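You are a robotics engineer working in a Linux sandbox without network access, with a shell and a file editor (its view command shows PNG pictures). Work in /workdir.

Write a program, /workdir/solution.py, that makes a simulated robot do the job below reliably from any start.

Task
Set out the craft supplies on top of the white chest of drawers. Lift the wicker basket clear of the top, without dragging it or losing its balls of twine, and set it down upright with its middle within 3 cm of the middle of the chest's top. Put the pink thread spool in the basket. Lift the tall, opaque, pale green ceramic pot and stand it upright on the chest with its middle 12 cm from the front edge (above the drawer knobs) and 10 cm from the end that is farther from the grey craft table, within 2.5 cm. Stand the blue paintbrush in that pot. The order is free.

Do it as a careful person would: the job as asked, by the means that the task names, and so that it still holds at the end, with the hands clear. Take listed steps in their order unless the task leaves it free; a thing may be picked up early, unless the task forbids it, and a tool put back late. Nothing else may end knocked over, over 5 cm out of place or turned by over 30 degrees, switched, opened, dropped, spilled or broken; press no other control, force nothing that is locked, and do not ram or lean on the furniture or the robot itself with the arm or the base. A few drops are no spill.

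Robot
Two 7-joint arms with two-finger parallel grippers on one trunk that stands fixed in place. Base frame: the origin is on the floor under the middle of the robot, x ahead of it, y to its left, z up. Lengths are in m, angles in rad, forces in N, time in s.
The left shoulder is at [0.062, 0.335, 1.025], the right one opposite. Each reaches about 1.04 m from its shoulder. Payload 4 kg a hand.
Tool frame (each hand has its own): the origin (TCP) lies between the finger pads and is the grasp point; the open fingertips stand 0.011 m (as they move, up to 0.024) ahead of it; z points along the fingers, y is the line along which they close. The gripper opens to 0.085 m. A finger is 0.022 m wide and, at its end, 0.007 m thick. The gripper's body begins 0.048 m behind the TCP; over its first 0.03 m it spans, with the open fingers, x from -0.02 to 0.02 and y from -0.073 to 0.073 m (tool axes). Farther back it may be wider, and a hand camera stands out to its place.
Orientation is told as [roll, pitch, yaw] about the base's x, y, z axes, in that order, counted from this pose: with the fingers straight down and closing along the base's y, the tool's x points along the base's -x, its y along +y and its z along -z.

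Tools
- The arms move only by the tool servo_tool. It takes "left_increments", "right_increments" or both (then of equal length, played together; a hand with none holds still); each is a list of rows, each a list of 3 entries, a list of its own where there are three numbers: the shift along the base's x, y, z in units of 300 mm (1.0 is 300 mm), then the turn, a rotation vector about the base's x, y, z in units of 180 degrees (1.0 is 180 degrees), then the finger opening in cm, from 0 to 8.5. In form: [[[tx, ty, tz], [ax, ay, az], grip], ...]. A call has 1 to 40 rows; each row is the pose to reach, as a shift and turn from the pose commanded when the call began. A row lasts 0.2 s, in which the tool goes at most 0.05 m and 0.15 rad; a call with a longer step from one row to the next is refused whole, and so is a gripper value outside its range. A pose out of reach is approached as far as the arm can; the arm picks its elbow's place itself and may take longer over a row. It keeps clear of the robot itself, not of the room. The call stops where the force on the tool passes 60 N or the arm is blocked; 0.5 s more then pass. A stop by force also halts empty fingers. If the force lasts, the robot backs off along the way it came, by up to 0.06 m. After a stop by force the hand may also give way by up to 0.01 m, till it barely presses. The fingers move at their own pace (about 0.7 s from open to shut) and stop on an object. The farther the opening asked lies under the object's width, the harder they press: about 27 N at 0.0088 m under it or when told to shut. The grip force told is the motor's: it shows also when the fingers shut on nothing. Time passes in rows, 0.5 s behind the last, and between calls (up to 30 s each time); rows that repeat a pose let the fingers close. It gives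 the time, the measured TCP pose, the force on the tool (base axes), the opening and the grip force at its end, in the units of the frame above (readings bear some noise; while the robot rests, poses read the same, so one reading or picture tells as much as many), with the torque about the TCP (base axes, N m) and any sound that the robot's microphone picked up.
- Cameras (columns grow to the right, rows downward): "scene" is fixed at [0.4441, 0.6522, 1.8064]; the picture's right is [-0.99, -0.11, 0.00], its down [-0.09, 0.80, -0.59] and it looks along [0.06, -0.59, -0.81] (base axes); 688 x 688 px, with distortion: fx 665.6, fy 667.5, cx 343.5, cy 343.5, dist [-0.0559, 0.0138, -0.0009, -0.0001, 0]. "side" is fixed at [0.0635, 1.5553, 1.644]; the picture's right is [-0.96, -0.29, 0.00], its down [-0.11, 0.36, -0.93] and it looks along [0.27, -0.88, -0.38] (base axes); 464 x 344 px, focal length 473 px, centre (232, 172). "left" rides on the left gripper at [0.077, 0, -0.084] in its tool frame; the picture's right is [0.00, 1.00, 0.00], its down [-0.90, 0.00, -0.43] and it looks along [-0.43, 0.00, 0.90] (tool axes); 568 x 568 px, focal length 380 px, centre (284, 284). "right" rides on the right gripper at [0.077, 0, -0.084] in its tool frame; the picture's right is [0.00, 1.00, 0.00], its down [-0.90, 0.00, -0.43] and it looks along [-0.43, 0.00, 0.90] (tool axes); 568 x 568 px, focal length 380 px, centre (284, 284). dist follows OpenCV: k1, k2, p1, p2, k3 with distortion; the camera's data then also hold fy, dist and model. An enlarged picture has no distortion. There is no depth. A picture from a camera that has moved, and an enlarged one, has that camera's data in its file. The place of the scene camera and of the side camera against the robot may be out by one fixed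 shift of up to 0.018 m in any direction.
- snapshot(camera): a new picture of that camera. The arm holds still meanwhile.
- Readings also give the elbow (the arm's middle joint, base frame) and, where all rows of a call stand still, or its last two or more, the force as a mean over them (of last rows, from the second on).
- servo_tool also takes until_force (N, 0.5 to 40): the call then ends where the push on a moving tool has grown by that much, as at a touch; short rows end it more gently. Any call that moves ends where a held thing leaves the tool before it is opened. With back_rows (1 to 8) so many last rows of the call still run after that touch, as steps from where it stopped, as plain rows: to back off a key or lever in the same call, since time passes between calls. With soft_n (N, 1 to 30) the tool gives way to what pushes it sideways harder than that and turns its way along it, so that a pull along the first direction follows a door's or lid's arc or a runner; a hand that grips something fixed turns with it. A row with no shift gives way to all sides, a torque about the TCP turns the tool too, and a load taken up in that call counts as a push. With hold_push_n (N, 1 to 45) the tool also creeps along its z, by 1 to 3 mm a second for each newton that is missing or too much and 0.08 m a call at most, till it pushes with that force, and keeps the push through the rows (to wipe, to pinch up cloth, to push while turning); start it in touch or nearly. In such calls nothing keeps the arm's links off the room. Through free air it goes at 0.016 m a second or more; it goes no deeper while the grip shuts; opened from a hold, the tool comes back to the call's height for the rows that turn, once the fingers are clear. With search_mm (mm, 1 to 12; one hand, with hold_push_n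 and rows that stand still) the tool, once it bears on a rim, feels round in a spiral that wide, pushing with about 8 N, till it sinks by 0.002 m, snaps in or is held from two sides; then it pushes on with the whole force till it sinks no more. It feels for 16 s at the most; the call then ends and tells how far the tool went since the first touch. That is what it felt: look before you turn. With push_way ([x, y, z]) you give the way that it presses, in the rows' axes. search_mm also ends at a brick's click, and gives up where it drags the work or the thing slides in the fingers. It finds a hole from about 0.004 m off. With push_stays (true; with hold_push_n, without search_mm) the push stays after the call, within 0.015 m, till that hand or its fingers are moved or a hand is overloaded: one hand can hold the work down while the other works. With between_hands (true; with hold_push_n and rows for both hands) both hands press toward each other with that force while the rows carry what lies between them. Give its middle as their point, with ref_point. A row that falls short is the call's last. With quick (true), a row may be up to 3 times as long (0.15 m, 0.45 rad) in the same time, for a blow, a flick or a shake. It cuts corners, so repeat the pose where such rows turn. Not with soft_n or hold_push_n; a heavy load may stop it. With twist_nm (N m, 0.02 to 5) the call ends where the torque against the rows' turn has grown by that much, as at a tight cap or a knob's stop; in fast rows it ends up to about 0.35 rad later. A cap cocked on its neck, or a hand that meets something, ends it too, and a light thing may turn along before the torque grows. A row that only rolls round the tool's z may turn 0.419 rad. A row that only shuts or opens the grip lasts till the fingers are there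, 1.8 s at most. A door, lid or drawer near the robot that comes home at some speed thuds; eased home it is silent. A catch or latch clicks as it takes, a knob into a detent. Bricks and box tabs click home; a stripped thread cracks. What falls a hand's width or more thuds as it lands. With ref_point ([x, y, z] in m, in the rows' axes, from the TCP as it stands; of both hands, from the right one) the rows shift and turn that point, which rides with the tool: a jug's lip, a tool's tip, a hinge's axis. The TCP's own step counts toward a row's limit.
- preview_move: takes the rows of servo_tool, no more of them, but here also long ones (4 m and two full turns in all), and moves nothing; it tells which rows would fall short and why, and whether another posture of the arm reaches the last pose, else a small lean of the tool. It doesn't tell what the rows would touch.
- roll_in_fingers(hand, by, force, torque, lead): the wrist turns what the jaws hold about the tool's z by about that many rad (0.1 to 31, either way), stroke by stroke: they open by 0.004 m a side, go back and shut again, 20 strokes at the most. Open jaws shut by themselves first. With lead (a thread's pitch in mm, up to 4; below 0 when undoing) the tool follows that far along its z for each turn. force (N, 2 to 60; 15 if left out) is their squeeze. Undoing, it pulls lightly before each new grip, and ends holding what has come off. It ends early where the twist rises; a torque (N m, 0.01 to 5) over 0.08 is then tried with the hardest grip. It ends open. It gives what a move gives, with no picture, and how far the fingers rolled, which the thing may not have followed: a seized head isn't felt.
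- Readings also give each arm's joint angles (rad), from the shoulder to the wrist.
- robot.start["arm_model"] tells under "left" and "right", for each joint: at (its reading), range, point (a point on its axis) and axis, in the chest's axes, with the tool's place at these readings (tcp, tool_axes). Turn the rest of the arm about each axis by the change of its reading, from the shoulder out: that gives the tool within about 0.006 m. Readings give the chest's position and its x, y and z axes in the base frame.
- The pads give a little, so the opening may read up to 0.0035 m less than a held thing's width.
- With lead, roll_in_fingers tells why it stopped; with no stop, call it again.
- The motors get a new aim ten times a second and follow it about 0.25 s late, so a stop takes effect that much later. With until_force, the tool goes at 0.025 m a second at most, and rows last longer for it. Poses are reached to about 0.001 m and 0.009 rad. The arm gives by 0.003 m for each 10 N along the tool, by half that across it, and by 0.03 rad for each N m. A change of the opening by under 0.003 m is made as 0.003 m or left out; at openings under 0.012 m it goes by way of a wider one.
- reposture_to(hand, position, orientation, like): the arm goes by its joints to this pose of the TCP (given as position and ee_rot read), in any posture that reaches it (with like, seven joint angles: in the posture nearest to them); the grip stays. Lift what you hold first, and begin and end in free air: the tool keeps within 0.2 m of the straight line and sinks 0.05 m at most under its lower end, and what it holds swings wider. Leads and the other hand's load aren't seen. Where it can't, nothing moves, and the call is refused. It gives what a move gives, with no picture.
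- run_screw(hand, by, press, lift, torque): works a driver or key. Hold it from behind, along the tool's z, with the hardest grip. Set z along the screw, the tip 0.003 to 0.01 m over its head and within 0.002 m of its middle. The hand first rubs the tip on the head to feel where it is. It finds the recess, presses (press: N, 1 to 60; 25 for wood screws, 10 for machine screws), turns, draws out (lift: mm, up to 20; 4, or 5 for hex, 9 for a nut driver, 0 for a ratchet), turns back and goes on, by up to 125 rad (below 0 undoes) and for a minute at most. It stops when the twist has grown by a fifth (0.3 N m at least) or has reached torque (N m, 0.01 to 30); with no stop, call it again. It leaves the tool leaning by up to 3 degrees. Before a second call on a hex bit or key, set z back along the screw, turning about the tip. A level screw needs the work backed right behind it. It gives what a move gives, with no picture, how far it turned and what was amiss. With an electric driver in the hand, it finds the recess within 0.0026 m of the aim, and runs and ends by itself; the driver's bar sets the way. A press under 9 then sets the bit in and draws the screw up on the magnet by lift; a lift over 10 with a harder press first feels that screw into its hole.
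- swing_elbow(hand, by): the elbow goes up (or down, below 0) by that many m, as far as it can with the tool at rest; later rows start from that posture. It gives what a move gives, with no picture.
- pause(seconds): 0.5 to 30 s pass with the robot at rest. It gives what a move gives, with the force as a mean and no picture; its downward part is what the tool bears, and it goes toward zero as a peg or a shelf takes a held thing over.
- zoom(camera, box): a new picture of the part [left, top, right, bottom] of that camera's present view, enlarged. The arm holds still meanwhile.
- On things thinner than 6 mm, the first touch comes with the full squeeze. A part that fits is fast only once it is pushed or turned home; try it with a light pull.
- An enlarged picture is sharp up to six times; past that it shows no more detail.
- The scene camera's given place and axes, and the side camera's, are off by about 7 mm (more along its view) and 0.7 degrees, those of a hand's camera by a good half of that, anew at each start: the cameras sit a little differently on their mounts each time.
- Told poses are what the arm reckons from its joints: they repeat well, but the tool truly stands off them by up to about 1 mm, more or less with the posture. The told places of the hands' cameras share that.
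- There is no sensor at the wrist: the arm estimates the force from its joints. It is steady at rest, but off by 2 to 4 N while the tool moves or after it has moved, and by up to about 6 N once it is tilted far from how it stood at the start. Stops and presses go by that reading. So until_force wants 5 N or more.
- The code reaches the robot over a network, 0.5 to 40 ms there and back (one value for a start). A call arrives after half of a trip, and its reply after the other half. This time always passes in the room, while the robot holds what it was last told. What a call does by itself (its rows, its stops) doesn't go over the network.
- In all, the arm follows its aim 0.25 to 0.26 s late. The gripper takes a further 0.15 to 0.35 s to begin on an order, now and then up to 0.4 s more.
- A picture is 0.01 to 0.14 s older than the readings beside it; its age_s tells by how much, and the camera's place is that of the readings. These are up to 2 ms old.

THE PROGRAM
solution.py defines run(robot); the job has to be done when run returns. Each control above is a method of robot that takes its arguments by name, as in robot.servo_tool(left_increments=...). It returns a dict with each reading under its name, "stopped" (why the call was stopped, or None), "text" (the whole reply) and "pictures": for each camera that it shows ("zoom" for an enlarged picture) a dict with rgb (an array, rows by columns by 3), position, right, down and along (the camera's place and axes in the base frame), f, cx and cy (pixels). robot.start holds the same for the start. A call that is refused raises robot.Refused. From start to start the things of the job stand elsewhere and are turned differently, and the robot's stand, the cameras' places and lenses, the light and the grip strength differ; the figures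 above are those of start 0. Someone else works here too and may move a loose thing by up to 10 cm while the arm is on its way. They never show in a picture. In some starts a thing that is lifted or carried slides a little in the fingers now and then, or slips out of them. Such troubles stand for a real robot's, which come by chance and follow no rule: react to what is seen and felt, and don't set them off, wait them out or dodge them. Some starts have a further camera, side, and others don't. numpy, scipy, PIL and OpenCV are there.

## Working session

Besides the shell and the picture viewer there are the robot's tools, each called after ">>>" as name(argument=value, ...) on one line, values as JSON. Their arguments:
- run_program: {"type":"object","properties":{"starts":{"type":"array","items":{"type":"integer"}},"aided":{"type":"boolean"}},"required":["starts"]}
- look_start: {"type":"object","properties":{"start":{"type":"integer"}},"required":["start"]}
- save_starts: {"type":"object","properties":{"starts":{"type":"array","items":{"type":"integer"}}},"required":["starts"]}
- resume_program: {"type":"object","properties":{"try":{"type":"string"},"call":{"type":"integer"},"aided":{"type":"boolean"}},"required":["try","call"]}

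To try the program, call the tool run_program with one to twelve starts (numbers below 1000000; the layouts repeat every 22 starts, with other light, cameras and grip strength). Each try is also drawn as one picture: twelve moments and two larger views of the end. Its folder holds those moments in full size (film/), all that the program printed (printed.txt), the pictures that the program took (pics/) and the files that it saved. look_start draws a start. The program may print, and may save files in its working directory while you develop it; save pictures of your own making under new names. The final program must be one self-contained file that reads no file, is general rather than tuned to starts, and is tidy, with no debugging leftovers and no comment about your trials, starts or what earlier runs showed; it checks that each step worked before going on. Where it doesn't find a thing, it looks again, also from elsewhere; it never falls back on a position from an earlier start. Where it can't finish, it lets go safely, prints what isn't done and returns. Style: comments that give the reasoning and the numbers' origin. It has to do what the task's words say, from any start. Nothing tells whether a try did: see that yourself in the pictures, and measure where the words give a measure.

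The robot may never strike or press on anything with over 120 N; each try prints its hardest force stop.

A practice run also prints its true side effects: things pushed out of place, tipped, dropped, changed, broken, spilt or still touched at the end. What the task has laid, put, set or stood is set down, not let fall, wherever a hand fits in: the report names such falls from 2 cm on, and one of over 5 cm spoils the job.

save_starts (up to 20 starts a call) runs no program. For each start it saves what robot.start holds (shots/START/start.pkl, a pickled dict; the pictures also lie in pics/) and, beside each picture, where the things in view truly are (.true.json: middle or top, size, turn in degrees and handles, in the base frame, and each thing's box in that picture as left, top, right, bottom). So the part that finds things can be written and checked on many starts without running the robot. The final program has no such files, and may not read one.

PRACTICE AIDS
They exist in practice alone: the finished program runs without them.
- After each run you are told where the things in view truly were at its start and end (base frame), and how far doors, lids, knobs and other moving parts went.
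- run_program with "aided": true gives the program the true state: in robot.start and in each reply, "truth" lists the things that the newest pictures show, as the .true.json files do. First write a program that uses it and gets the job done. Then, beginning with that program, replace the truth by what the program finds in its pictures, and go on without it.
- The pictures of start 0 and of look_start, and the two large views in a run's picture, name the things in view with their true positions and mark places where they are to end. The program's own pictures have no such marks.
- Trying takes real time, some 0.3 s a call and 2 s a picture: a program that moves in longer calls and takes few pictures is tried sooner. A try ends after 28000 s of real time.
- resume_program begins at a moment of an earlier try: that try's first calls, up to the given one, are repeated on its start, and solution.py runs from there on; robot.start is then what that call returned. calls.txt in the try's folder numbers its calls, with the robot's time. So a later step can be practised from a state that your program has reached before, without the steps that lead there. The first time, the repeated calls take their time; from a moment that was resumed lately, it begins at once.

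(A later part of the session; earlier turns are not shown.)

```bash
cd /workdir; cat src/20_plan.py src/30_rig.py
```

```text
# ---------------------------------------------------------------- clearance and reach

def tip_reach(opening):
    """How far the fingertips stand ahead of the TCP: 0.011 m when open, 0.024 m when shut."""
    return 0.024 - 0.013 * (opening / OPEN) ** 2


FINGERTIP_SPHERES = 12


def hand_spheres(opening):
    """The hand as spheres (x, y, z, radius) in the tool frame, the fingertips first."""
    half, tip = opening / 2, tip_reach(opening)
    knuckle = np.array([0.050 + 0.08 * opening, -0.064 - 0.33 * opening])
    joint = np.array([half + 0.016, tip - 0.047])
    pads = [(x, side * (half + radius - 0.001), tip - back, radius)
            for back, radius in ((0.005, 0.005), (0.016, 0.007), (0.030, 0.008))
            for x in (radius - 0.011, 0.011 - radius) for side in (-1, 1)]
    links = [(x, side * y, z, 0.014) for y, z in (joint, (joint + knuckle) / 2, knuckle)
             for x in (-0.005, 0.005) for side in (-1, 1)]
    body = [(0, y, -0.069, 0.021) for y in (-0.022, 0, 0.022)]
    body += [(0, 0, -back, 0.043) for back in (0.115, 0.15, 0.19, 0.23, 0.27)]
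    box = [(-0.04, 0, -0.102, 0.02), (-0.04, 0, -0.122, 0.02)]
    cameras = [(0.087, 0, -0.097, 0.022), (0.06, 0, -0.11, 0.012)]
    cameras += [(0.065, y, -0.158, 0.022) for y in (-0.03, 0, 0.03)]
    return np.array(pads + links + body + box + cameras)


def link_spheres(points):
    """Upper arm and forearm (0.05 m thick each way) from the points on the seven joint axes."""
    shares = np.linspace(0.0, 1.0, 6)[:, None]
    centres = np.concatenate([points[1] + (points[3] - points[1]) * shares[1:],
                              points[3] + (points[5] - points[3]) * shares[1:]])
    return np.c_[centres, np.full(len(centres), 0.055)]


def placed(spheres, pose):
    return np.c_[pose[0] + spheres[:, :3] @ pose[1].T, spheres[:, 3]]


def box_distance(*beyond):
    """Signed distance to a box or cylinder, from how far points lie beyond each pair of faces."""
    beyond = np.stack(beyond)
    return np.linalg.norm(np.maximum(beyond, 0), axis=0) + np.minimum(beyond.max(axis=0), 0)


def cylinder_distance(points, thing, radius, length):
    along = (points - thing.centre) @ thing.axis
    across = np.linalg.norm(points - thing.centre - along[..., None] * thing.axis, axis=-1)
    return box_distance(across - radius, np.abs(along) - length / 2)


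def basket_wall_offset(points, basket):
    """How far points lie outside the basket's flared wall (below 0 inside), and their height."""
    local = to_local(basket, points)
    share = np.clip(local[..., 2:] / RIM_HEIGHT, 0, 1)
    corner = RIM_CORNER * share
    beyond = np.abs(local[..., 1::-1]) - (BASKET_FOOT + (BASKET_RIM - BASKET_FOOT) * share - corner)
    return box_distance(beyond[..., 0], beyond[..., 1]) - corner[..., 0], local[..., 2]


CYLINDERS = {"pot": (POT_RADIUS, POT_HEIGHT), "spool": (SPOOL_RADIUS, SPOOL_HEIGHT),
             "brush": (BRUSH_RADIUS, BRUSH_LENGTH)}


def thing_distance(points, name, thing):
    if name == "basket":
        offset, height = basket_wall_offset(points, thing)
        return np.hypot(offset, np.maximum(height - RIM_HEIGHT, 0)) - RIM_RADIUS
    if name in CYLINDERS:
        return cylinder_distance(points, thing, *CYLINDERS[name])
    return np.linalg.norm(points - thing.centre, axis=-1) - BALL_RADIUS


def thing_spheres(name, thing):
    """The brush or the spool as a row of spheres, the pot as rings of them."""
    radius, length = CYLINDERS[name]
    size = min(radius, SPOOL_RADIUS)
    centres = thing.centre + np.linspace(-1, 1, int(length / 0.015) + 1)[:, None] * (length / 2 - size) * thing.axis
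    if radius > size:
        ring = np.array([heading(angle) for angle in np.linspace(0, 2 * np.pi, 10, endpoint=False)])
        centres = (centres[:, None] + (radius - size) * ring @ onto(UP, thing.axis).T).reshape(-1, 3)
    return np.c_[centres, np.full(len(centres), size)]


class World:
    """The chest and the things as last seen."""

    def __init__(self):
        self.chest = None
        self.things = {}

    def room_distance(self, points):
        """Distance to the walls, and to the chest with the knobs that stand out of its front."""
        if self.chest is None:
            return np.ones(points.shape[:-1]), points[..., 2] - TOP
        local = to_local(self.chest, points)
        chest = box_distance(np.abs(local[..., 0]) - TOP_HALF[0] - 0.03,
                             np.abs(local[..., 1]) - TOP_HALF[1], local[..., 2])
        # The lamp on the craft table begins 0.25 m beyond the chest's end.
        walls = np.minimum.reduce([BACK_WALL - local[..., 0], local[..., 1] - SIDE_WALL,
                                   TOP_HALF[1] + 0.25 - local[..., 1]])
        return walls, chest

    def clearance(self, spheres, skip=(), low=0):
        """Least gap between the spheres and all else; the first `low` (None: all) may be at the top."""
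        points = spheres[..., :3]
        gaps, chest = self.room_distance(points)
        chest[..., :low] = np.inf
        gaps = np.minimum(gaps, chest)
        for name, thing in self.things.items():
            if name not in skip:
                gaps = np.minimum(gaps, thing_distance(points, name, thing))
        return (gaps - spheres[..., 3]).min(axis=-1)

    def over_top(self, points, inset=0.0):
        return np.all(np.abs(to_local(self.chest, points)[..., :2]) < TOP_HALF - inset, axis=-1)

    def pot_goal(self):
        return Thing(to_base(self.chest, np.r_[POT_GOAL, POT_HEIGHT / 2]), UP)

    def spool_in_basket(self):
        if not {"spool", "basket"} <= self.things.keys():
            return False
        offset, height = basket_wall_offset(self.things["spool"].centre, self.things["basket"])
        return offset < 0 and height < RIM_HEIGHT

    def brush_in_pot(self):
        if not {"brush", "pot"} <= self.things.keys():
            return False
        brush = self.things["brush"]
        foot = brush.centre - BRUSH_LENGTH / 2 * brush.axis
        return standing(brush) and apart(foot, self.things["pot"].centre) < POT_RADIUS

    def riders(self, name):
        """The thing's name with those of the things in it."""
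        if name == "basket":
            return (name, *[other for other in self.things if other.startswith("ball")],
                    *["spool"] * bool(self.spool_in_basket()))
        return (name, "brush") if name == "pot" and self.brush_in_pot() else (name,)


class Arm:
    """An arm's joints, to foresee how it will follow a path."""

    def __init__(self, model, origin, axes):
        self.at = np.array(model["at"])
        self.range = np.array(model["range"])
        self.points = origin + np.array(model["point"]) @ axes
        self.axes = np.array([unit(axis) for axis in np.array(model["axis"]) @ axes])
        self.tcp = origin + np.array(model["tcp"]) @ axes
        self.tool = (np.array(model["tool_axes"]) @ axes).T

    def forward(self, joints):
        rotation, shift = np.eye(3), np.zeros(3)
        points, axes = np.empty((7, 3)), np.empty((7, 3))
        for k, change in enumerate(joints - self.at):
            points[k], axes[k] = rotation @ self.points[k] + shift, rotation @ self.axes[k]
            rotation = rotation @ turn(self.axes[k] * change)
            shift = points[k] - rotation @ self.points[k]
        return points, axes, rotation @ self.tcp + shift, rotation @ self.tool

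    def follow(self, joints, pose):
        """Joints and axis points at a near pose, by least joint motion as the controller does it.

        None if that is out of reach, near a joint's end, with the elbow almost straight, or with
        the elbow swung by over 60 degrees from above the line between shoulder and wrist.
        """
        for _ in range(8):
            points, axes, tcp, tool = self.forward(joints)
            miss = np.r_[pose[0] - tcp, cv2.Rodrigues(pose[1] @ tool.T)[0].ravel()]
            if np.abs(miss).max() < 1e-3:
                inside = np.all(joints > self.range[:, 0] + 0.04) and np.all(joints < self.range[:, 1] - 0.04)
                span = points[5] - points[1]
                upright = unit(np.cross(span, points[3] - points[1])) @ unit(np.cross(span, UP)) > 0.5
                return (joints, points) if inside and upright and joints[3] > 0.25 else None
            jacobian = np.vstack([np.cross(axes, tcp - points).T, axes.T])
            joints = joints + jacobian.T @ np.linalg.solve(jacobian @ jacobian.T + 1e-4 * np.eye(6), miss)
        return None

    def ease(self, pose):
        """How far the wrist is inside its working range (m): a quick test before a path is traced.

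        Upper arm and forearm are 0.42 and 0.314 m, and the wrist lies 0.31 m behind the TCP.
        """
        span = np.linalg.norm(backed(pose, 0.31)[0] - self.points[1], axis=-1)
        return np.minimum(0.725 - span, span - 0.28)


# ---------------------------------------------------------------- the robot

TOUCH = 6.0     # N; the force reading wanders by up to 4 N while the arm moves


class Rig:
    """The robot's controls and its newest readings."""

    def __init__(self, robot):
        self.robot = robot
        self.state = robot.start
        origin, axes = np.array(self.state["chest position"]), np.array(self.state["chest axes"])
        self.arms = {hand: Arm(self.state["arm_model"][hand], origin, axes) for hand in HANDS}
        self.asked = {hand: OPEN for hand in HANDS}
        self.mounts = {hand: np.zeros(6) for hand in HANDS}

    def pose(self, hand):
        return (np.array(self.state[hand + "_position"]),
                Rotation.from_euler("xyz", self.state[hand + "_ee_rot"]).as_matrix() @ DOWN_POSE)

    def joints(self, hand):
        return np.array(self.state[hand + "_joint angles"])

    def width(self, hand):
        return self.state[hand + "_gripper_width"]

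    def spheres(self, hand):
        """The whole arm as it stands."""
        return np.concatenate([placed(hand_spheres(self.width(hand)), self.pose(hand)),
                               link_spheres(self.arms[hand].forward(self.joints(hand))[0])])

    def play(self, paths, **options):
        """Runs one path a hand, together, 40 rows to a call; gives why it stopped, or None."""
        count = max(len(path) for path in paths.values())
        for first in range(0, count, 40):
            for hand, path in paths.items():
                place, axes = self.pose(hand)
                targets = [path[min(row, len(path) - 1)] for row in range(first, min(first + 40, count))]
                options[hand + "_increments"] = [
                    [((target - place) / 0.3).tolist(), (turn_between(axes, target_axes) / np.pi).tolist(),
                     100 * self.asked[hand]] for target, target_axes in targets]
            self.state = self.robot.servo_tool(**options)
            if self.state["stopped"]:
                return self.state["stopped"]
        return None

    def feel(self, goals, slack):
        """Moves the hands slowly toward their goal poses till a touch; gives the way left.

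        A stop with more than `slack` left may be the force reading's own wander, so it counts
        only if the next try stops there too.
        """
        def way_left():
            return max(np.linalg.norm(goal[0] - self.pose(hand)[0]) for hand, goal in goals.items())

        for _ in range(6):
            before = way_left()
            stopped = self.play({hand: line(self.pose(hand), goal, step=0.005) for hand, goal in goals.items()},
                                until_force=TOUCH)
            if not stopped or way_left() < slack or before - way_left() < 0.004:
                break
        return way_left()

    def shift(self, hands, vector):
        """Moves the hands by the same vector, at 0.05 m a second."""
        return self.play({hand: line(self.pose(hand), shifted(self.pose(hand), vector), step=0.01) for hand in hands})

    def grip(self, hands, opening):
        """Sets the fingers; two more rows at rest let a hold settle before its width is read."""
        for hand in hands:
            self.asked[hand] = opening
        self.play({hand: [self.pose(hand)] * 3 for hand in hands})

    def reposture(self, hand, pose, like):
        """Goes to a pose by the joints, in the posture nearest to the given ones; tells whether it did."""
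        angles = Rotation.from_matrix(pose[1] @ DOWN_POSE).as_euler("xyz")
        try:
            self.state = self.robot.reposture_to(hand=hand, position=pose[0].tolist(), orientation=angles.tolist(),
                                                 like=like.tolist())
        except self.robot.Refused:
            return False
        return not self.state["stopped"]
```

```bash
cd /workdir; cat src/35_planner.py
```

```text
# ---------------------------------------------------------------- planning

Grasp = namedtuple("Grasp", "hand pose hold")
Berth = namedtuple("Berth", "above pose away")      # tool poses before, at and after setting down

# The opening on the way in, the widths that tell a good hold, the opening that lets go, and the
# first lift. The pot's clears a lying brush; each is low, so that a slip does no harm.
Hold = namedtuple("Hold", "name opening widths release lift")
HOLDS = {"spool": Hold("spool", 0.055, (0.020, 0.036), 0.038, 0.02),
         "pot": Hold("pot", OPEN, (0.064, 0.079), OPEN, 0.035),
         "brush": Hold("brush", 0.024, (0.003, 0.014), 0.03, 0.03),
         "basket": Hold("basket", 0.05, (0.003, 0.016), 0.05, 0.045)}
SPOOL_BY_ITS_ENDS = Hold("spool", 0.066, (0.036, 0.052), 0.054, 0.02)
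STAND_OFF = 0.10    # from here the hand camera has the grasp point in the middle of its picture
ROOMY = 0.02        # a gap that leaves nothing to wish for


def other(hand):
    return HANDS[hand == "left"]


def best_first(entries):
    """The items of (worth, item) pairs."""
    return [item for _, item in sorted(entries, key=lambda entry: -entry[0])]


def hold_on(name, held):
    return SPOOL_BY_ITS_ENDS if name == "spool" and abs(held.axis[1]) > 0.7 else HOLDS[name]


def clamped(held):
    """A thing's place in the hand once the fingers have centred it and turned it square."""
    return Thing(held.centre * [1, 0, 1], unit(held.axis * ([0, 1, 0] if abs(held.axis[1]) > 0.7 else [1, 0, 1])))


def following(pose, before, now):
    """A pose that has moved and turned a little as the thing has."""
    spin = turn(np.cross(before.axis, now.axis) * np.sign(before.axis @ now.axis) * UP)
    return now.centre + spin @ (pose[0] - before.centre), spin @ pose[1]


def pot_grasps(pot):
    """Groups of (awkwardness, pose), the usual group first; likewise for the spool and the brush.

    2 cm under the rim, so that the pot hangs from the pads. The tilt keeps the palm off the
    rim, and the arm within reach of the chest's far end.
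    """
    place = pot.centre + (POT_HEIGHT / 2 - 0.02) * pot.axis
    for tilt in np.radians([40, 30, 50]):
        if standing(pot):
            ways = [(azimuth, tilt) for azimuth in np.radians(np.arange(-120, 121, 15))]
        else:
            ways = [(bearing(side * pot.axis), side * (tilt - np.pi / 2)) for side in (1, -1)]
        yield [(1 - np.cos(way[0]), (place, tool_axes(*way))) for way in ways]


def spool_grasps(spool):
    """In the fingertips and tilted little, to fit between the basket's wall and the balls.

    A lying spool is so light that it turns square in fingers that come up to 20 degrees askew.
    """
    if standing(spool):
        ways = [(azimuth, 0.0) for azimuth in np.radians(np.arange(-120, 121, 15))]
        point, depth = spool.centre + 0.008 * UP, tip_reach(0.028) - 0.012
    else:
        ways = [(bearing(spool.axis) + quarter * np.pi / 2 + 0.35 * skew, 3 * (quarter % 2) + 2 * abs(skew))
                for quarter in range(4) for skew in (0, 1, -1)]
        point, depth = spool.centre, tip_reach(0.028) - 0.006
    for tilt in np.radians([14, 24, 34, 6, 45]):
        yield [(awkward + 1 - np.cos(azimuth), backed((point, tool_axes(azimuth, tilt)), depth))
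               for azimuth, awkward in ways if np.cos(azimuth) > -0.51]


def brush_grasps(brush):
    """With the fingertips at the top, 0.145 m from the handle's end: the pot is 0.11 m high.

    The fingers point toward that end or straight down, so the hand will be over the pot. A roll
    of 12 degrees about the brush adds reach, and still lets the upper finger get below its
    middle. A hold nearer to the end serves only to bring the brush out of a tight place.
    """
    tip, outer = tip_reach(HOLDS["brush"].opening), HOLDS["brush"].opening / 2 + 0.007
    for roll, reach, tilt in itertools.product((0.0, 0.21, -0.21), (0.145, 0.10, 0.055), np.radians([15, 30, 0, -15, -30])):
        point, group = brush.centre + (reach - BRUSH_LENGTH / 2) * brush.axis, []
        for awkward, side in ((0.0, 1), (2.5, -1)):
            axes = turn(roll * brush.axis) @ tool_axes(bearing(side * brush.axis), -side * tilt)
            place = point - axes @ [0.011 * np.sign(side * tilt), 0.0, tip]
            lowest = place[2] + tip * axes[2, 2] - np.abs(axes[2, :2]) @ [0.011, outer]
            group.append((awkward, backed((place, axes), (lowest - point[2] + BRUSH_RADIUS) / axes[2, 2])))
        yield group


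def poses_for(held, target, spins):
    """Tool poses that put a held thing at the target, spun about its own axis."""
    upright = onto(held.axis, target.axis)
    for spin in np.linspace(0, 2 * np.pi, spins, endpoint=False):
        axes = turn(target.axis * spin) @ upright
        yield target.centre - axes @ held.centre, axes


def low_paths(start, goal, laps):
    """Paths that keep a load low, where a slip does no harm, and rise only at the last; latest first."""
    spun = turn((split_axes(goal[1])[2] - split_axes(start[1])[2]) * UP) @ start[1]
    for share in np.linspace(1, 0, int(apart(start[0], goal[0]) / 0.02) + 1):
        x, y, _ = start[0] + share * (goal[0] - start[0])
        low, high = (np.array([x, y, start[0][2]]), spun), (np.array([x, y, goal[0][2]]), goal[1])
        yield line(start, low, laps) + chain([low, high, goal], step=0.04)


def high_paths(start, goal, laps):
    """The straight path, then paths that go up, over and down; lowest first."""
    yield line(start, goal, laps)
    for height in max(start[0][2], goal[0][2]) + np.array([0.0, 0.05, 0.11, 0.18]):
        a, b = [(np.r_[place[:2], height], axes) for place, axes in (start, goal)]
        yield line(start, a) + line(a, b, laps) + line(b, goal)


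def rim_grasps(basket, tilt, stagger):
    """Both hands astride the rim of the two short ends, rolled to the wall's flare.

    With a stagger, the line between the hands still runs through the basket's middle.
    """
    flare = np.arctan2(BASKET_RIM[0] - BASKET_FOOT[0], RIM_HEIGHT)
    return {hand: (to_base(basket, [side * stagger, side * (BASKET_RIM[0] - 0.001), RIM_HEIGHT - 0.006]),
                   turn(-side * flare * basket.axis) @ tool_axes(bearing(basket.axis), tilt))
            for hand, side in zip(HANDS, (1, -1))}


def basket_stations(basket, goal):
    """The basket's places from here to the goal, 0.015 m apart, turning square on the way."""
    swing = np.arcsin(np.cross(basket.axis, goal.axis)[2])
    count = int((apart(basket.centre, goal.centre) + abs(swing) * BASKET_RIM[0]) / 0.015) + 1
    return [Thing(basket.centre + (goal.centre - basket.centre) * share, turn(swing * share * UP) @ basket.axis)
            for share in np.linspace(0, 1, count + 1)]


def riding(pose, stations):
    """The poses of a hand that keeps its hold on the basket through these places."""
    place, axes = to_local(stations[0], pose[0]), level_axes(stations[0]) @ pose[1]
    return [(to_base(station, place), level_axes(station).T @ axes) for station in stations[1:]]


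class Planner:
    """Finds grasps, places and paths that the arms can reach and that touch nothing else.

    A cargo maps the names of what a hand carries to their places in the tool frame.
    """

    def __init__(self, rig, world):
        self.rig, self.world = rig, world

    def is_clear(self, path, body, margin, skip=(), low=0):
        return self.world.clearance(np.array([placed(body, pose) for pose in path]), skip, low).min() >= margin

    def trace(self, hand, joints, path, body, alone=False):
        """The joints at a path's end; None if it is out of reach, or too near the room or the other arm."""
        links = []
        for pose in path:
            reached = self.rig.arms[hand].follow(joints, pose)
            if reached is None:
                return None
            joints = reached[0]
            links.append(link_spheres(reached[1]))
        if self.world.clearance(np.array(links)).min() < ROOMY:
            return None
        if not alone:
            own = np.concatenate(links + [placed(body, pose) for pose in path])[:, None]
            beside = self.rig.spheres(other(hand))
            if (np.linalg.norm(own[..., :3] - beside[:, :3], axis=-1) - own[..., 3] - beside[:, 3]).min() < 0.03:
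                return None
        return joints

    def routes(self, hand, joints, start, goal, body, skip=(), loaded=False):
        """Free paths with their end joints: the hand spins the short way round, or else the long way."""
        ends = self.world.clearance(np.array([placed(body, start), placed(body, goal)]), skip)
        margin = min(0.015, ends.min() - 0.001)
        spin = wrapped(split_axes(goal[1])[2] - split_axes(start[1])[2])
        for laps in (0, -np.sign(spin)) if abs(spin) > 1.2 else (0,):
            low, high = ((path for path in paths(start, goal, laps) if self.is_clear(path, body, margin, skip))
                         for paths in (low_paths, high_paths))
            for path in itertools.chain(itertools.islice(low, 0, 9 * loaded, 4), high):
                end = self.trace(hand, joints, path, body)
                if end is not None:
                    yield path, end
                    break

    def swing_is_free(self, hand, goal):
        """Whether the arm touches nothing when its joints turn evenly to these angles."""
        for joints in np.linspace(self.rig.joints(hand), goal, 20):
            points, _, *pose = self.rig.arms[hand].forward(joints)
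            if self.world.clearance(np.concatenate([link_spheres(points), placed(hand_spheres(OPEN), pose)])) < 0.03:
                return False
        return True

    def room(self, hand, poses, opening, skip):
        """The worth of tool poses: their least gap to all else, or twice the wrist's least ease."""
        swept = np.array([placed(hand_spheres(opening), pose) for pose in poses])
        return min(self.world.clearance(swept, skip, FINGERTIP_SPHERES).min(), ROOMY,
                   *[2 * self.rig.arms[hand].ease(pose) for pose in poses])

    def cargo(self, name, pose):
        cargo = {rider: in_hand(self.world.things[rider], pose) for rider in self.world.riders(name)}
        return {**cargo, name: clamped(cargo[name])}

    def way_to_berth(self, hand, joints, start, cargo, berths):
        """The first of the berths that the hand gets to, into and away from, with the path there."""
        (name, held), skip = next(iter(cargo.items())), tuple(cargo)
        hold = hold_on(name, held)
        empty = hand_spheres(hold.release)
        body = np.concatenate([empty] + [thing_spheres(*rider) for rider in cargo.items()])
        for berth in berths(hand, start, hold, held):
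            if self.room(hand, chain(berth), hold.release, skip) < 0:
                continue
            for path, end in self.routes(hand, joints, start, berth.above, body, skip, loaded=True):
                if self.trace(hand, end, chain(berth), empty) is not None:
                    return path, berth
        return None

    def way_to_grasp(self, name, berths, hands):
        """A grasp that the arm can reach and go on from to one of the berths, with the path to it.

        It is the first that leaves 0.01 m all round at both ends, else the one that leaves most.
        """
        rig, found = self.rig, []
        for grasp in self.grasps(name, self.world.things[name], hands):
            (hand, pose, hold), cargo = grasp, self.cargo(name, grasp.pose)
            way_in = [backed(pose, STAND_OFF), pose, shifted(pose, hold.lift * UP)]
            for path, joints in self.routes(hand, rig.joints(hand), rig.pose(hand), way_in[0], hand_spheres(OPEN)):
                joints = self.trace(hand, joints, chain(way_in), hand_spheres(hold.opening))
                onward = joints is not None and self.way_to_berth(hand, joints, way_in[-1], cargo, berths)
                if onward:
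                    room = min(self.room(hand, way_in, hold.opening, (name,)),
                               self.room(hand, chain(onward[1]), hold.release, tuple(cargo)))
                    if room >= 0.01:
                        return grasp, path
                    found.append((room, (grasp, path)))
                    break
        if not found:
            raise NoWay(f"no way to move the {name}")
        return best_first(found)[0]

    def brush_can_follow(self):
        """Whether the brush could still be taken and stood in the pot once that is at its goal."""
        ahead = Planner(self.rig, World())
        ahead.world.chest, ahead.world.things = self.world.chest, dict(self.world.things, pot=self.world.pot_goal())
        try:
            return bool(ahead.way_to_grasp("brush", ahead.pot_berths, ("right",)))
        except NoWay:
            return False

    def grasps(self, name, thing, hands):
        """Grasps that touch nothing else: for each hand the best two of each group, the best first."""
        groups = list({"pot": pot_grasps, "spool": spool_grasps, "brush": brush_grasps}[name](thing))
        ranked = []
        for hand, (rank, group) in itertools.product(hands, enumerate(groups)):
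            options = []
            for awkward, pose in group:
                hold = hold_on(name, in_hand(thing, pose))
                way_in = [backed(pose, back) for back in np.linspace(STAND_OFF, 0, 5)] + [shifted(pose, hold.lift * UP)]
                room = self.room(hand, way_in, hold.opening, (name,))
                if room > 0.002:
                    worth = min(room, 0.012) - 0.001 * (rank + awkward + 3 * hands.index(hand))
                    options.append((worth, Grasp(hand, pose, hold)))
            ranked += sorted(options, key=lambda entry: -entry[0])[:2]
        return best_first(ranked)

    def goal_berths(self, hand, start, hold, held):
        """The pot at its goal, with the hand turned any way that is free."""
        goal, skip = self.world.pot_goal(), self.world.riders("pot")
        if self.world.clearance(thing_spheres("pot", goal), skip, low=None) < 0.01:
            return []
        ranked = [(self.room(hand, [pose, backed(pose, STAND_OFF)], OPEN, skip) + 0.2 * self.rig.arms[hand].ease(pose)
                   - 0.005 * np.linalg.norm(turn_between(start[1], pose[1])),
                   Berth(shifted(pose, hold.lift * UP), pose, backed(pose, STAND_OFF)))
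                  for pose in poses_for(held, goal, 24)]
        return best_first(ranked)[:6]

    def basket_berths(self, hand, start, hold, held):
        """The spool on the basket's floor, standing or lying as it did, between the balls."""
        world, arm, basket = self.world, self.rig.arms[hand], self.world.things["basket"]
        axis, upright, skip = start[1] @ held.axis, standing(from_hand(held, start)), ("spool",)
        level = onto(axis, UP if upright else heading(bearing(axis))) @ start[1]
        if hold == SPOOL_BY_ITS_ENDS:
            level = tool_axes(0.0, 0.4)
        height = BASKET_FLOOR + (SPOOL_HEIGHT / 2 if upright else SPOOL_RADIUS)
        spots = to_base(basket, [(x, y, height) for x in np.arange(-0.07, 0.071, 0.005)
                                 for y in np.arange(-0.13, 0.131, 0.005)])
        needed = SPOOL_RADIUS if upright else SPOOL_HEIGHT / 2
        spots = spots[world.clearance(np.c_[spots, np.full(len(spots), needed)][:, None], skip, None) > 0.012]
        ranked = []
        for azimuth in bearing(basket.axis) + np.radians(np.arange(-105, 106, 15)) if len(spots) else ():
            axes = turn((azimuth - bearing(level[:, 0])) * UP) @ level
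            places = spots - axes @ held.centre
            column = np.concatenate([placed(hand_spheres(hold.release), (rise * UP, axes)) for rise in (0, 0.03)])
            gaps = world.clearance(column + np.c_[places, np.zeros(len(places))][:, None], skip, FINGERTIP_SPHERES)
            eases = arm.ease((places + 0.03 * UP, axes))
            worths = (np.minimum(np.minimum(gaps, ROOMY), 2 * eases)
                      - 0.01 * np.linalg.norm(places[:, :2] - start[0][:2], axis=1))
            pose = places[worths.argmax()], axes
            # Higher up, the hand may have to lean more to stay within the arm's reach.
            for lean in (0.0, 0.2, 0.4):
                above = pose[0] + (RIM_HEIGHT + 0.015) * UP, turn(lean * axes[:, 1]) @ axes
                if arm.ease(above) > 0.005:
                    ranked.append((worths.max() - 0.002 * lean, Berth(above, pose, above)))
        return best_first(ranked)[:8]

    def pot_berths(self, hand, start, hold, held):
        """The brush on the pot's floor, bristles up, leaning 15 degrees away from the basket's place.

        The hand comes from the front, so that the other one's camera gets it from the side.
        """
        world, pot = self.world, self.world.things["pot"]
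        floor = pot.centre + (POT_FLOOR - POT_HEIGHT / 2) * UP
        lean, ranked = np.radians(15), []
        for away in bearing(world.chest.axis) + np.radians([-90, -60, -30, 0, -120]):
            axis = np.cos(lean) * UP + np.sin(lean) * heading(away)
            target = Thing(floor - 0.01 * heading(away) + axis * BRUSH_LENGTH / 2, axis)
            for pose in poses_for(held, target, 24):
                if not -1.2 < bearing(pose[1][:, 2]) - bearing(world.chest.axis) < 0.3:
                    continue
                berth = Berth(shifted(pose, (POT_HEIGHT + 0.025) * UP + 0.01 * heading(away)), pose, backed(pose, 0.07))
                worth = (min(self.room(hand, berth, hold.release, ("brush",)), 0.012) - 0.01 * pose[1][2, 2]
                         - 0.002 * np.linalg.norm(turn_between(start[1], pose[1])))
                ranked.append((worth, berth))
        return best_first(ranked)[:10]

    def spare_berths(self, hand, start, hold, held):
        """Free places on the top, out of the other steps' way if there are such.

        A brush is laid with its bristles toward the front, as the right hand takes it easily.
        """
        world, name, ranked = self.world, hold.name, []
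        skip = world.riders(name)
        lying = name == "brush" or name == "spool" and not standing(from_hand(held, start))
        height = CYLINDERS[name][0] if lying else CYLINDERS[name][1] / 2
        handy = to_base(world.chest, [-0.09, -0.12, 0] if name == "brush" else [-0.18, 0.1, 0])
        axes = [heading(bearing(world.chest.axis) + angle) for angle in np.radians([150, 180, 120, 210])] if lying else [UP]
        for x, y, axis in itertools.product(np.arange(-0.18, 0.1, 0.03), np.arange(-0.33, 0.34, 0.03), axes):
            target = Thing(to_base(world.chest, [x, y, height]), axis)
            spheres = thing_spheres(name, target)
            if world.over_top(spheres[:, :3], 0.02).all():
                room = min(world.clearance(spheres, skip, None), 0.06,
                           (thing_distance(spheres[:, :3], "pot", world.pot_goal()) - spheres[:, 3]).min())
                if room > 0.02:
                    ranked.append((room - 0.2 * apart(target.centre, handy), target))
        berths = []
        for target in best_first(ranked)[:6]:
            poses = [(self.room(hand, [pose], hold.release, skip) - pose[1][2, 2], pose)
                     for pose in poses_for(held, target, 72 if lying else 12)]
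            pose = best_first(poses)[0]
            berths.append(Berth(shifted(pose, hold.lift * UP), pose, backed(pose, 0.07)))
        return berths

    def way_for_basket(self):
        """The two grasps and the lift with which the hands can bring the basket to the middle.

        It passes 0.03 m over a spool or a brush that is in its way, but not over the pot.
        """
        rig, world, hold = self.rig, self.world, HOLDS["basket"]
        basket, skip, lift = world.things["basket"], world.riders("basket"), hold.lift
        stations, body = basket_stations(basket, world.chest), hand_spheres(hold.opening)
        for name in set(world.things) - set(skip):
            spheres = thing_spheres(name, world.things[name])
            gaps = [(basket_wall_offset(spheres[:, :3], station)[0] - spheres[:, 3]).min() for station in stations]
            if min(gaps) < min(0.015, gaps[0] - 0.001):
                lift = max(lift, (spheres[:, 2] + spheres[:, 3]).max() - TOP + 0.03)
            if gaps[-1] < 0.008 or lift > 0.08:
                raise NoWay(f"the {name} is in the basket's way")

        def passes(hand, pose):
            stand_off, carried = backed(pose, STAND_OFF), riding(shifted(pose, lift * UP), stations)
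            down = shifted(carried[-1], -lift * UP)
            path = chain([stand_off, pose, carried[0]]) + carried + chain([carried[-1], down, backed(down, STAND_OFF)])
            return self.is_clear(path, body, 0.005, skip) and any(
                self.trace(hand, end, path, body, alone=True) is not None
                for _, end in self.routes(hand, rig.joints(hand), rig.pose(hand), stand_off, hand_spheres(OPEN)))

        ranked = []
        for tilt, stagger in itertools.product(np.radians([25, 30, 35, 40, 45, 50]), (0.0, 0.02, 0.04, 0.06, -0.03)):
            poses = rim_grasps(basket, tilt, stagger)
            ease = min(rig.arms[hand].ease(shifted(pose, lift * UP)) for hand, pose in poses.items())
            ranked.append((min(ease, ROOMY) - 0.02 * tilt - 0.1 * abs(stagger), poses))
        for poses in best_first(ranked):
            if all(passes(hand, pose) for hand, pose in poses.items()):
                return poses, lift
        raise NoWay("no way to move the basket")
```

```bash
cd /workdir; cat src/40_job.py src/aided.py
```

```text
# ---------------------------------------------------------------- the job

NEAR = 0.055        # this far back along the fingers, the fingertips are still above the pot's rim
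WITHIN = 0.012      # a place counts as met well inside the task's 2.5 and 3 cm
ROUNDS = 20         # four steps and room for setbacks


def camera_pose(place, azimuth, tilt):
    """Tool pose with the hand camera at this place; it looks 25 degrees steeper than the fingers."""
    axes = tool_axes(azimuth, tilt)
    return place - axes @ CAMERA, axes


# In front of each shoulder, high enough for the other arm to work under it and for the camera
# to take in all that the arms can reach.
PARK = {hand: camera_pose(np.array([0.41, side * 0.28, 1.49]), -side * 0.2, 0.65) for hand, side in zip(HANDS, (1, -1))}

ELBOW_UP = np.array([0.0, -0.2, 0.0, 1.2, 0.0, 1.55, 0.0])      # about the joints there, with no roll

# More places to look from, in the chest's axes: hand, the camera's place, azimuth and tilt.
OVER_POT = ("left", [-0.05, 0.0, 0.40], -1.3, 1.05)
LOOKOUTS = [("left", [-0.10, 0.22, 0.45], 0.0, 0.65), ("right", [-0.10, -0.20, 0.45], 0.0, 0.65), OVER_POT,
            ("right", [-0.12, -0.05, 0.45], 0.9, 0.9), ("left", [-0.25, 0.05, 0.42], 0.0, 0.7)]


class Job:
    def __init__(self, robot):
        self.rig, self.world = Rig(robot), World()
        self.plan = Planner(self.rig, self.world)
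        self.postures = {hand: self.rig.arms[hand].follow(ELBOW_UP, PARK[hand])[0] for hand in HANDS}
        self.holding = {}       # hand: its hold on what it has shut on

    # ------------------------------------------------------------ moving the empty hand

    def run_path(self, hand, path):
        stopped = self.rig.play({hand: path})
        if stopped or np.linalg.norm(self.rig.pose(hand)[0] - path[-1][0]) > 0.01:
            raise Setback(f"the {hand} hand did not get through ({stopped})")

    def travel(self, hand, *goals):
        """Goes to the first goal with a free route, the way that winds the arm's roll joints least."""
        rig = self.rig
        for goal in goals:
            routes = list(self.plan.routes(hand, rig.joints(hand), rig.pose(hand), goal, hand_spheres(OPEN)))
            if routes:
                rig.asked[hand] = OPEN
                return self.run_path(hand, min(routes, key=lambda route: np.abs(route[1][::2]).sum())[0])
        raise NoWay(f"no free way for the {hand} hand")

    def park(self, hand):
        """Brings an arm to its parked posture, from which all plans begin.

        The last part goes by the joints, else the elbow would drift a little more each time.
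        On that part the tool may sink 0.05 m, so it begins that much above the standing brush.
        """
        rig, (place, axes), goal = self.rig, self.rig.pose(hand), PARK[hand]
        if self.world.chest is None:
            self.travel(hand, goal)
        elif place[2] < TOP + 0.28:
            rise, spin = TOP + 0.30 - place[2], split_axes(axes)[2]
            places = place + (goal[0] - place) * rise / (goal[0][2] - place[2]), place + rise * UP
            leans = axes, join_axes([*split_axes(goal[1])[:2], spin]), tool_axes(spin, 0.0)
            self.travel(hand, *itertools.product(places, leans))
        if not self.swing_home(hand):
            self.travel(hand, goal)
            self.swing_home(hand)

    def swing_home(self, hand):
        rig, posture = self.rig, self.postures[hand]
        return np.abs(rig.joints(hand) - posture).max() < 0.1 or (
            self.plan.swing_is_free(hand, posture) and rig.reposture(hand, PARK[hand], posture))

    def go_to_look(self, hand, place, azimuth, tilt):
        chest = self.world.chest
        self.travel(hand, camera_pose(to_base(chest, place), bearing(chest.axis) + azimuth, tilt))

    # ------------------------------------------------------------ looking

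    def survey(self):
        """Finds everything anew: from the parked hands, and from elsewhere what they don't see."""
        for hand in HANDS:
            self.park(hand)
        self.world.things.clear()
        views = self.views(HANDS, "survey")
        if self.world.chest is None:
            self.find_chest(views)
        self.locate(views, TASK_THINGS)
        for lookout in LOOKOUTS:
            missing = [name for name in TASK_THINGS if name not in self.world.things]
            if missing:
                self.go_to_look(*lookout)
                self.locate(self.views(lookout[:1], "lookout"), missing)
                self.park(lookout[0])

    def confirm(self, hands, name, allowed, needed=True):
        """Looks at a thing from close by; a setback if it has moved by more than is allowed."""
        before = self.world.things[name]
        seen = self.locate(self.views(hands, "confirm " + name), [name])
        now = self.world.things[name]
        if np.linalg.norm(now.centre - before.centre) > allowed or abs(now.axis @ before.axis) < 0.985:
            raise Setback(f"the {name} has been moved")
        if needed and not seen:
            raise Setback(f"the {name} is not where it was")

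    # ------------------------------------------------------------ taking and setting down

    def close_in(self, hold, poses):
        """From the stand-off to a hold at these poses, with a look and a correction at each stage."""
        rig, name, planned = self.rig, hold.name, self.world.things[hold.name]
        hands = list(poses)

        def goals(back):
            return {hand: backed(following(pose, planned, self.world.things[name]), back) for hand, pose in poses.items()}

        self.confirm(hands, name, 0.015)
        rig.asked.update(dict.fromkeys(hands, hold.opening))
        if rig.feel(goals(NEAR), 0.004) > 0.006:
            raise Setback(f"a hand met something on its way to the {name}")
        self.confirm(hands, name, 0.008)
        # The brush is thin, so the fingertips feel for the top beside it and then just clear it.
        beyond = 0.004 if name == "brush" else 0.0
        left = rig.feel(goals(-beyond), 0.003 + beyond)
        self.log("approach left", name, left)
        if left > 0.005 + beyond:
            raise Setback(f"a hand met something on its way to the {name}")
        if beyond:
            rig.shift(hands, 0.0015 * UP)
        self.confirm(hands, name, 0.008, needed=False)
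        rig.grip(hands, 0.0)
        self.holding = dict.fromkeys(hands, hold)
        self.log("grip", name, [(rig.width(hand), rig.pose(hand)[0]) for hand in hands])
        self.check_hold(None)

    def check_hold(self, stopped):
        for hand, hold in self.holding.items():
            if not hold.widths[0] < self.rig.width(hand) < hold.widths[1]:
                raise Setback(f"the {hand} hand has no hold on the {hold.name}")
        if stopped:
            raise Setback(f"the carry was stopped ({stopped})")

    def set_down(self, poses):
        """Lowers what is held till it bears, up to 12 mm past where it should, and lets go.

        It may have slid down in the fingers by as much as it was lifted; if it bears earlier
        than that, it has met something, and the hands keep it.
        """
        rig, hold = self.rig, next(iter(self.holding.values()))
        left = rig.feel({hand: shifted(pose, -0.012 * UP) for hand, pose in poses.items()}, 0.02)
        self.log("set down early by", left - 0.012, [(rig.state[hand + "_wrist_force"], rig.width(hand)) for hand in poses])
        self.check_hold(None)
        if left > hold.lift + 0.018:
            return False
        rig.shift(poses, 0.001 * UP)
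        rig.grip(poses, hold.release)
        self.holding = {}
        return True

    def move(self, name, berths, hands=HANDS):
        """Takes the spool, the pot or the brush to one of the berths, else to a free place."""
        rig = self.rig
        (hand, pose, hold), path = self.plan.way_to_grasp(name, berths, hands)
        self.log("grasp", name, hand, np.degrees(split_axes(pose[1])), hold.opening, berths.__name__)
        self.run_path(hand, path)
        self.close_in(hold, {hand: pose})
        cargo = self.plan.cargo(name, rig.pose(hand))
        self.check_hold(rig.shift([hand], hold.lift * UP))
        if not self.deliver(hand, cargo, berths):
            self.park(other(hand))
            self.deliver(hand, cargo, self.plan.spare_berths)
            raise Setback(f"the {name} could not be put in its place")

    def deliver(self, hand, cargo, berths):
        """Carries the cargo over a berth, looks, corrects, and sets it down; tells whether it did."""
        rig, name = self.rig, next(iter(cargo))
        for looks in range(4):
            way = self.plan.way_to_berth(hand, rig.joints(hand), rig.pose(hand), cargo, berths)
            if way is None:
                return False
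            path, berth = way
            self.log("berth", name, to_local(self.world.chest, berth.pose[0]), np.degrees(split_axes(berth.pose[1])), np.degrees(split_axes(berth.above[1])), len(path),
                     self.plan.room(hand, chain(berth), self.holding[hand].release, tuple(cargo)))
            settled = looks and np.linalg.norm(berth.above[0] - rig.pose(hand)[0]) < 0.03
            self.check_hold(rig.play({hand: path}))
            if not settled:
                self.look_ahead(hand, cargo, berths)
            elif self.set_down({hand: berth.pose}):
                self.world.things.update({rider: from_hand(held, berth.pose) for rider, held in cargo.items()})
                self.run_path(hand, line(rig.pose(hand), berth.away, step=0.015))
                return True
            else:
                self.check_hold(rig.play({hand: line(rig.pose(hand), berth.above, step=0.015)}))
                self.look_ahead(hand, cargo, berths)
        return False

    def look_ahead(self, hand, cargo, berths):
        """Finds the basket or the pot anew before anything goes in, and the brush in the fingers."""
        if berths == self.plan.basket_berths:
            self.locate(self.views([hand], "above basket"), ["basket"])
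        elif berths == self.plan.pot_berths:
            self.go_to_look(*OVER_POT)
            views = self.views(HANDS, "above pot")
            self.locate(views, ["pot"])
            self.check_cargo(hand, cargo)
        else:
            self.views([hand], "above top")
            self.check_cargo(hand, cargo)

    def move_basket(self):
        rig, world = self.rig, self.world
        poses, lift = self.plan.way_for_basket()
        self.log("basket", np.degrees(split_axes(poses["left"][1])), lift)
        for hand, pose in poses.items():
            self.travel(hand, backed(pose, STAND_OFF))
        self.close_in(HOLDS["basket"], poses)
        self.check_hold(rig.shift(HANDS, lift * UP))
        stations = basket_stations(world.things["basket"], world.chest)
        self.check_hold(rig.play({hand: riding(rig.pose(hand), stations) for hand in HANDS}))
        if not self.set_down({hand: shifted(rig.pose(hand), -lift * UP) for hand in HANDS}):
            raise Setback("the basket came down on something")
        for name in world.riders("basket"):
            del world.things[name]
        world.things["basket"] = world.chest
        rig.play({hand: line(rig.pose(hand), backed(rig.pose(hand), STAND_OFF), step=0.015) for hand in HANDS})

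    def let_go(self):
        """Lowers whatever the hands still hold till it bears, opens them and draws them back."""
        rig = self.rig
        loaded = [hand for hand in self.holding if rig.width(hand) > 0.003]
        if loaded:
            drop = min(rig.pose(hand)[0][2] for hand in loaded) - TOP
            rig.feel({hand: shifted(rig.pose(hand), -drop * UP) for hand in loaded}, drop)
        for hand, hold in self.holding.items():
            rig.grip([hand], hold.release)
        self.holding = {}
        for hand in HANDS:
            if rig.pose(hand)[0][2] < TOP + 0.2:
                rig.feel({hand: backed(rig.pose(hand), STAND_OFF)}, 0.01)

    # ------------------------------------------------------------ what to do next

    def undone(self):
        """The things that the last survey did not show in their places."""
        world, things = self.world, self.world.things
        done = {"spool": world.spool_in_basket(), "brush": world.brush_in_pot(),
                "pot": "pot" in things and standing(things["pot"])
                and apart(things["pot"].centre, world.pot_goal().centre) < WITHIN,
                "basket": "basket" in things and apart(things["basket"].centre, world.chest.centre) < WITHIN}
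        return [name for name in ("spool", "pot", "brush", "basket") if not done[name]]

    def steps(self, undone):
        """What may be done now, best first: the small things clear the way for the basket."""
        plan, things = self.plan, self.world.things
        todo = [name for name in undone if name in things]
        if "spool" in todo and "basket" in things:
            yield lambda: self.move("spool", plan.basket_berths)
        if "pot" in todo and ("brush" not in todo or plan.brush_can_follow()):
            yield lambda: self.move("pot", plan.goal_berths)
        if "brush" in todo and "pot" not in undone:
            yield lambda: self.move("brush", plan.pot_berths, ("right",))
        if "brush" in todo:
            yield lambda: self.move("brush", plan.spare_berths, ("right", "left"))
        if "pot" in todo:
            yield lambda: self.move("pot", plan.goal_berths)
        if "basket" in todo:
            yield self.move_basket
        if "spool" in todo:
            yield lambda: self.move("spool", plan.spare_berths)
        if "pot" in things and any(name in todo and thing_distance(things["pot"].centre, name, things[name]) < 0.14
                                   for name in ("spool", "brush")):
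            yield lambda: self.move("pot", plan.spare_berths)

    def work(self):
        """Looks, does one step, and looks again, till all is in place; gives what is not."""
        undone = list(TASK_THINGS)
        for _ in range(ROUNDS):
            try:
                self.survey()
                undone = self.undone()
                for step in self.steps(undone):
                    try:
                        step()
                        break
                    except NoWay as reason:
                        self.log("NOWAY", reason)
                        if self.holding:
                            raise
                else:
                    break
            except (Setback, self.rig.robot.Refused) as setback:
                self.log("SETBACK", setback, self.rig.state.get("stopped"), self.rig.joints("left"), self.rig.joints("right"))
                print(f"Setback: {setback}.")
                self.let_go()
        return undone

    # ---- practice only
    def log(self, *a):
        np.set_printoptions(precision=4, suppress=True, linewidth=200)
        with open("log.txt", "a") as f:
            print(f"[{self.rig.state.get('time')}]", *a, file=f)

    record = []

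    def views(self, hands, tag):
        import pickle
        out = []
        for hand in (*hands, "scene"):
            r = self.rig.robot.snapshot(camera=hand)
            T = [t for t in r.get("truth", []) if (t.get("centre") or t["top"])[1] < 0.55]
            out.append(T)
            self.record.append(dict(tag=tag, hand=hand, time=self.rig.state.get("time"), truth=T, holding={k: h.name for k, h in self.holding.items()},
                                    state={k: v for k, v in self.rig.state.items() if k not in ("pictures", "truth", "text", "arm_model")}))
        if "pictures" in self.rig.robot.start:
            pickle.dump(({k: v for k, v in self.rig.robot.start.items() if k != "pictures"}, self.record), open("record.pkl", "wb"))
        self.tag, self.truth = tag, out
        self.log("look", tag, [(NAMES[t["name"]], t["centre"], t["yaw"], t["tilt"]) for T in out[:1] for t in T if t["name"] in NAMES])
        return out

    def find_chest(self, views):
        T = {t["name"]: t for t in self.rig.robot.start["truth"]}
        self.world.chest = Thing(np.array(T["chest of drawers top"]["top"]), heading(0))

    def true_thing(self, t):
        c, yaw, name = np.array(t["centre"]), np.radians(t["yaw"]), NAMES[t["name"]]
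        if name == "basket":
            return Thing(np.r_[c[:2], TOP], heading(yaw + np.pi / 2))
        if name == "brush":
            lean = np.radians(t["tilt"]) if c[2] > 0.93 else 0
            return Thing(c, np.cos(lean) * heading(yaw) + np.sin(lean) * UP)
        return Thing(c, UP if t["tilt"] < 45 else heading(yaw + np.pi / 2))

    def locate(self, views, names):
        seen = False
        T = {t["name"]: t for V in views for t in V}
        for key, name in NAMES.items():
            if key in T and name not in [h.name for h in self.holding.values()]:
                new, old = self.true_thing(T[key]), self.world.things.get(name)
                if old is not None and np.linalg.norm(old.centre - new.centre) > 0.004:
                    self.moved = name
                    self.log("MOVED", self.tag, name, old.centre, new.centre, T[key]["yaw"], T[key]["tilt"])
                if name in names:
                    self.world.things[name] = new
                    seen = True
        if "basket" in names and "basket" in self.world.things:
            b = self.world.things["basket"]
            for k, d in enumerate([(-.04, -.06), (.045, -.11), (.04, .02), (-.04, .1)]):
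                self.world.things[f"ball {k}"] = Thing(to_base(b, [*d, 0.043]), UP)
        return seen

    def check_cargo(self, hand, cargo):
        T = {NAMES.get(t["name"]): t for V in self.truth for t in V}
        for name, held in cargo.items():
            if name in T:
                d = np.array(T[name]["centre"]) - from_hand(held, self.rig.pose(hand)).centre
                self.log("SLID" if np.linalg.norm(d) > 0.004 else "held", name, d, T[name]["yaw"], T[name]["tilt"], from_hand(held, self.rig.pose(hand)).axis)


NAMES = {"wicker basket": "basket", "thread spool": "spool", "brush pot": "pot", "art brush": "brush"}
TASK_THINGS = ("basket", "pot", "spool", "brush")


def run(robot):
    job = Job(robot)
    undone = job.work()
    print("not done:", undone)
    return job, undone
```

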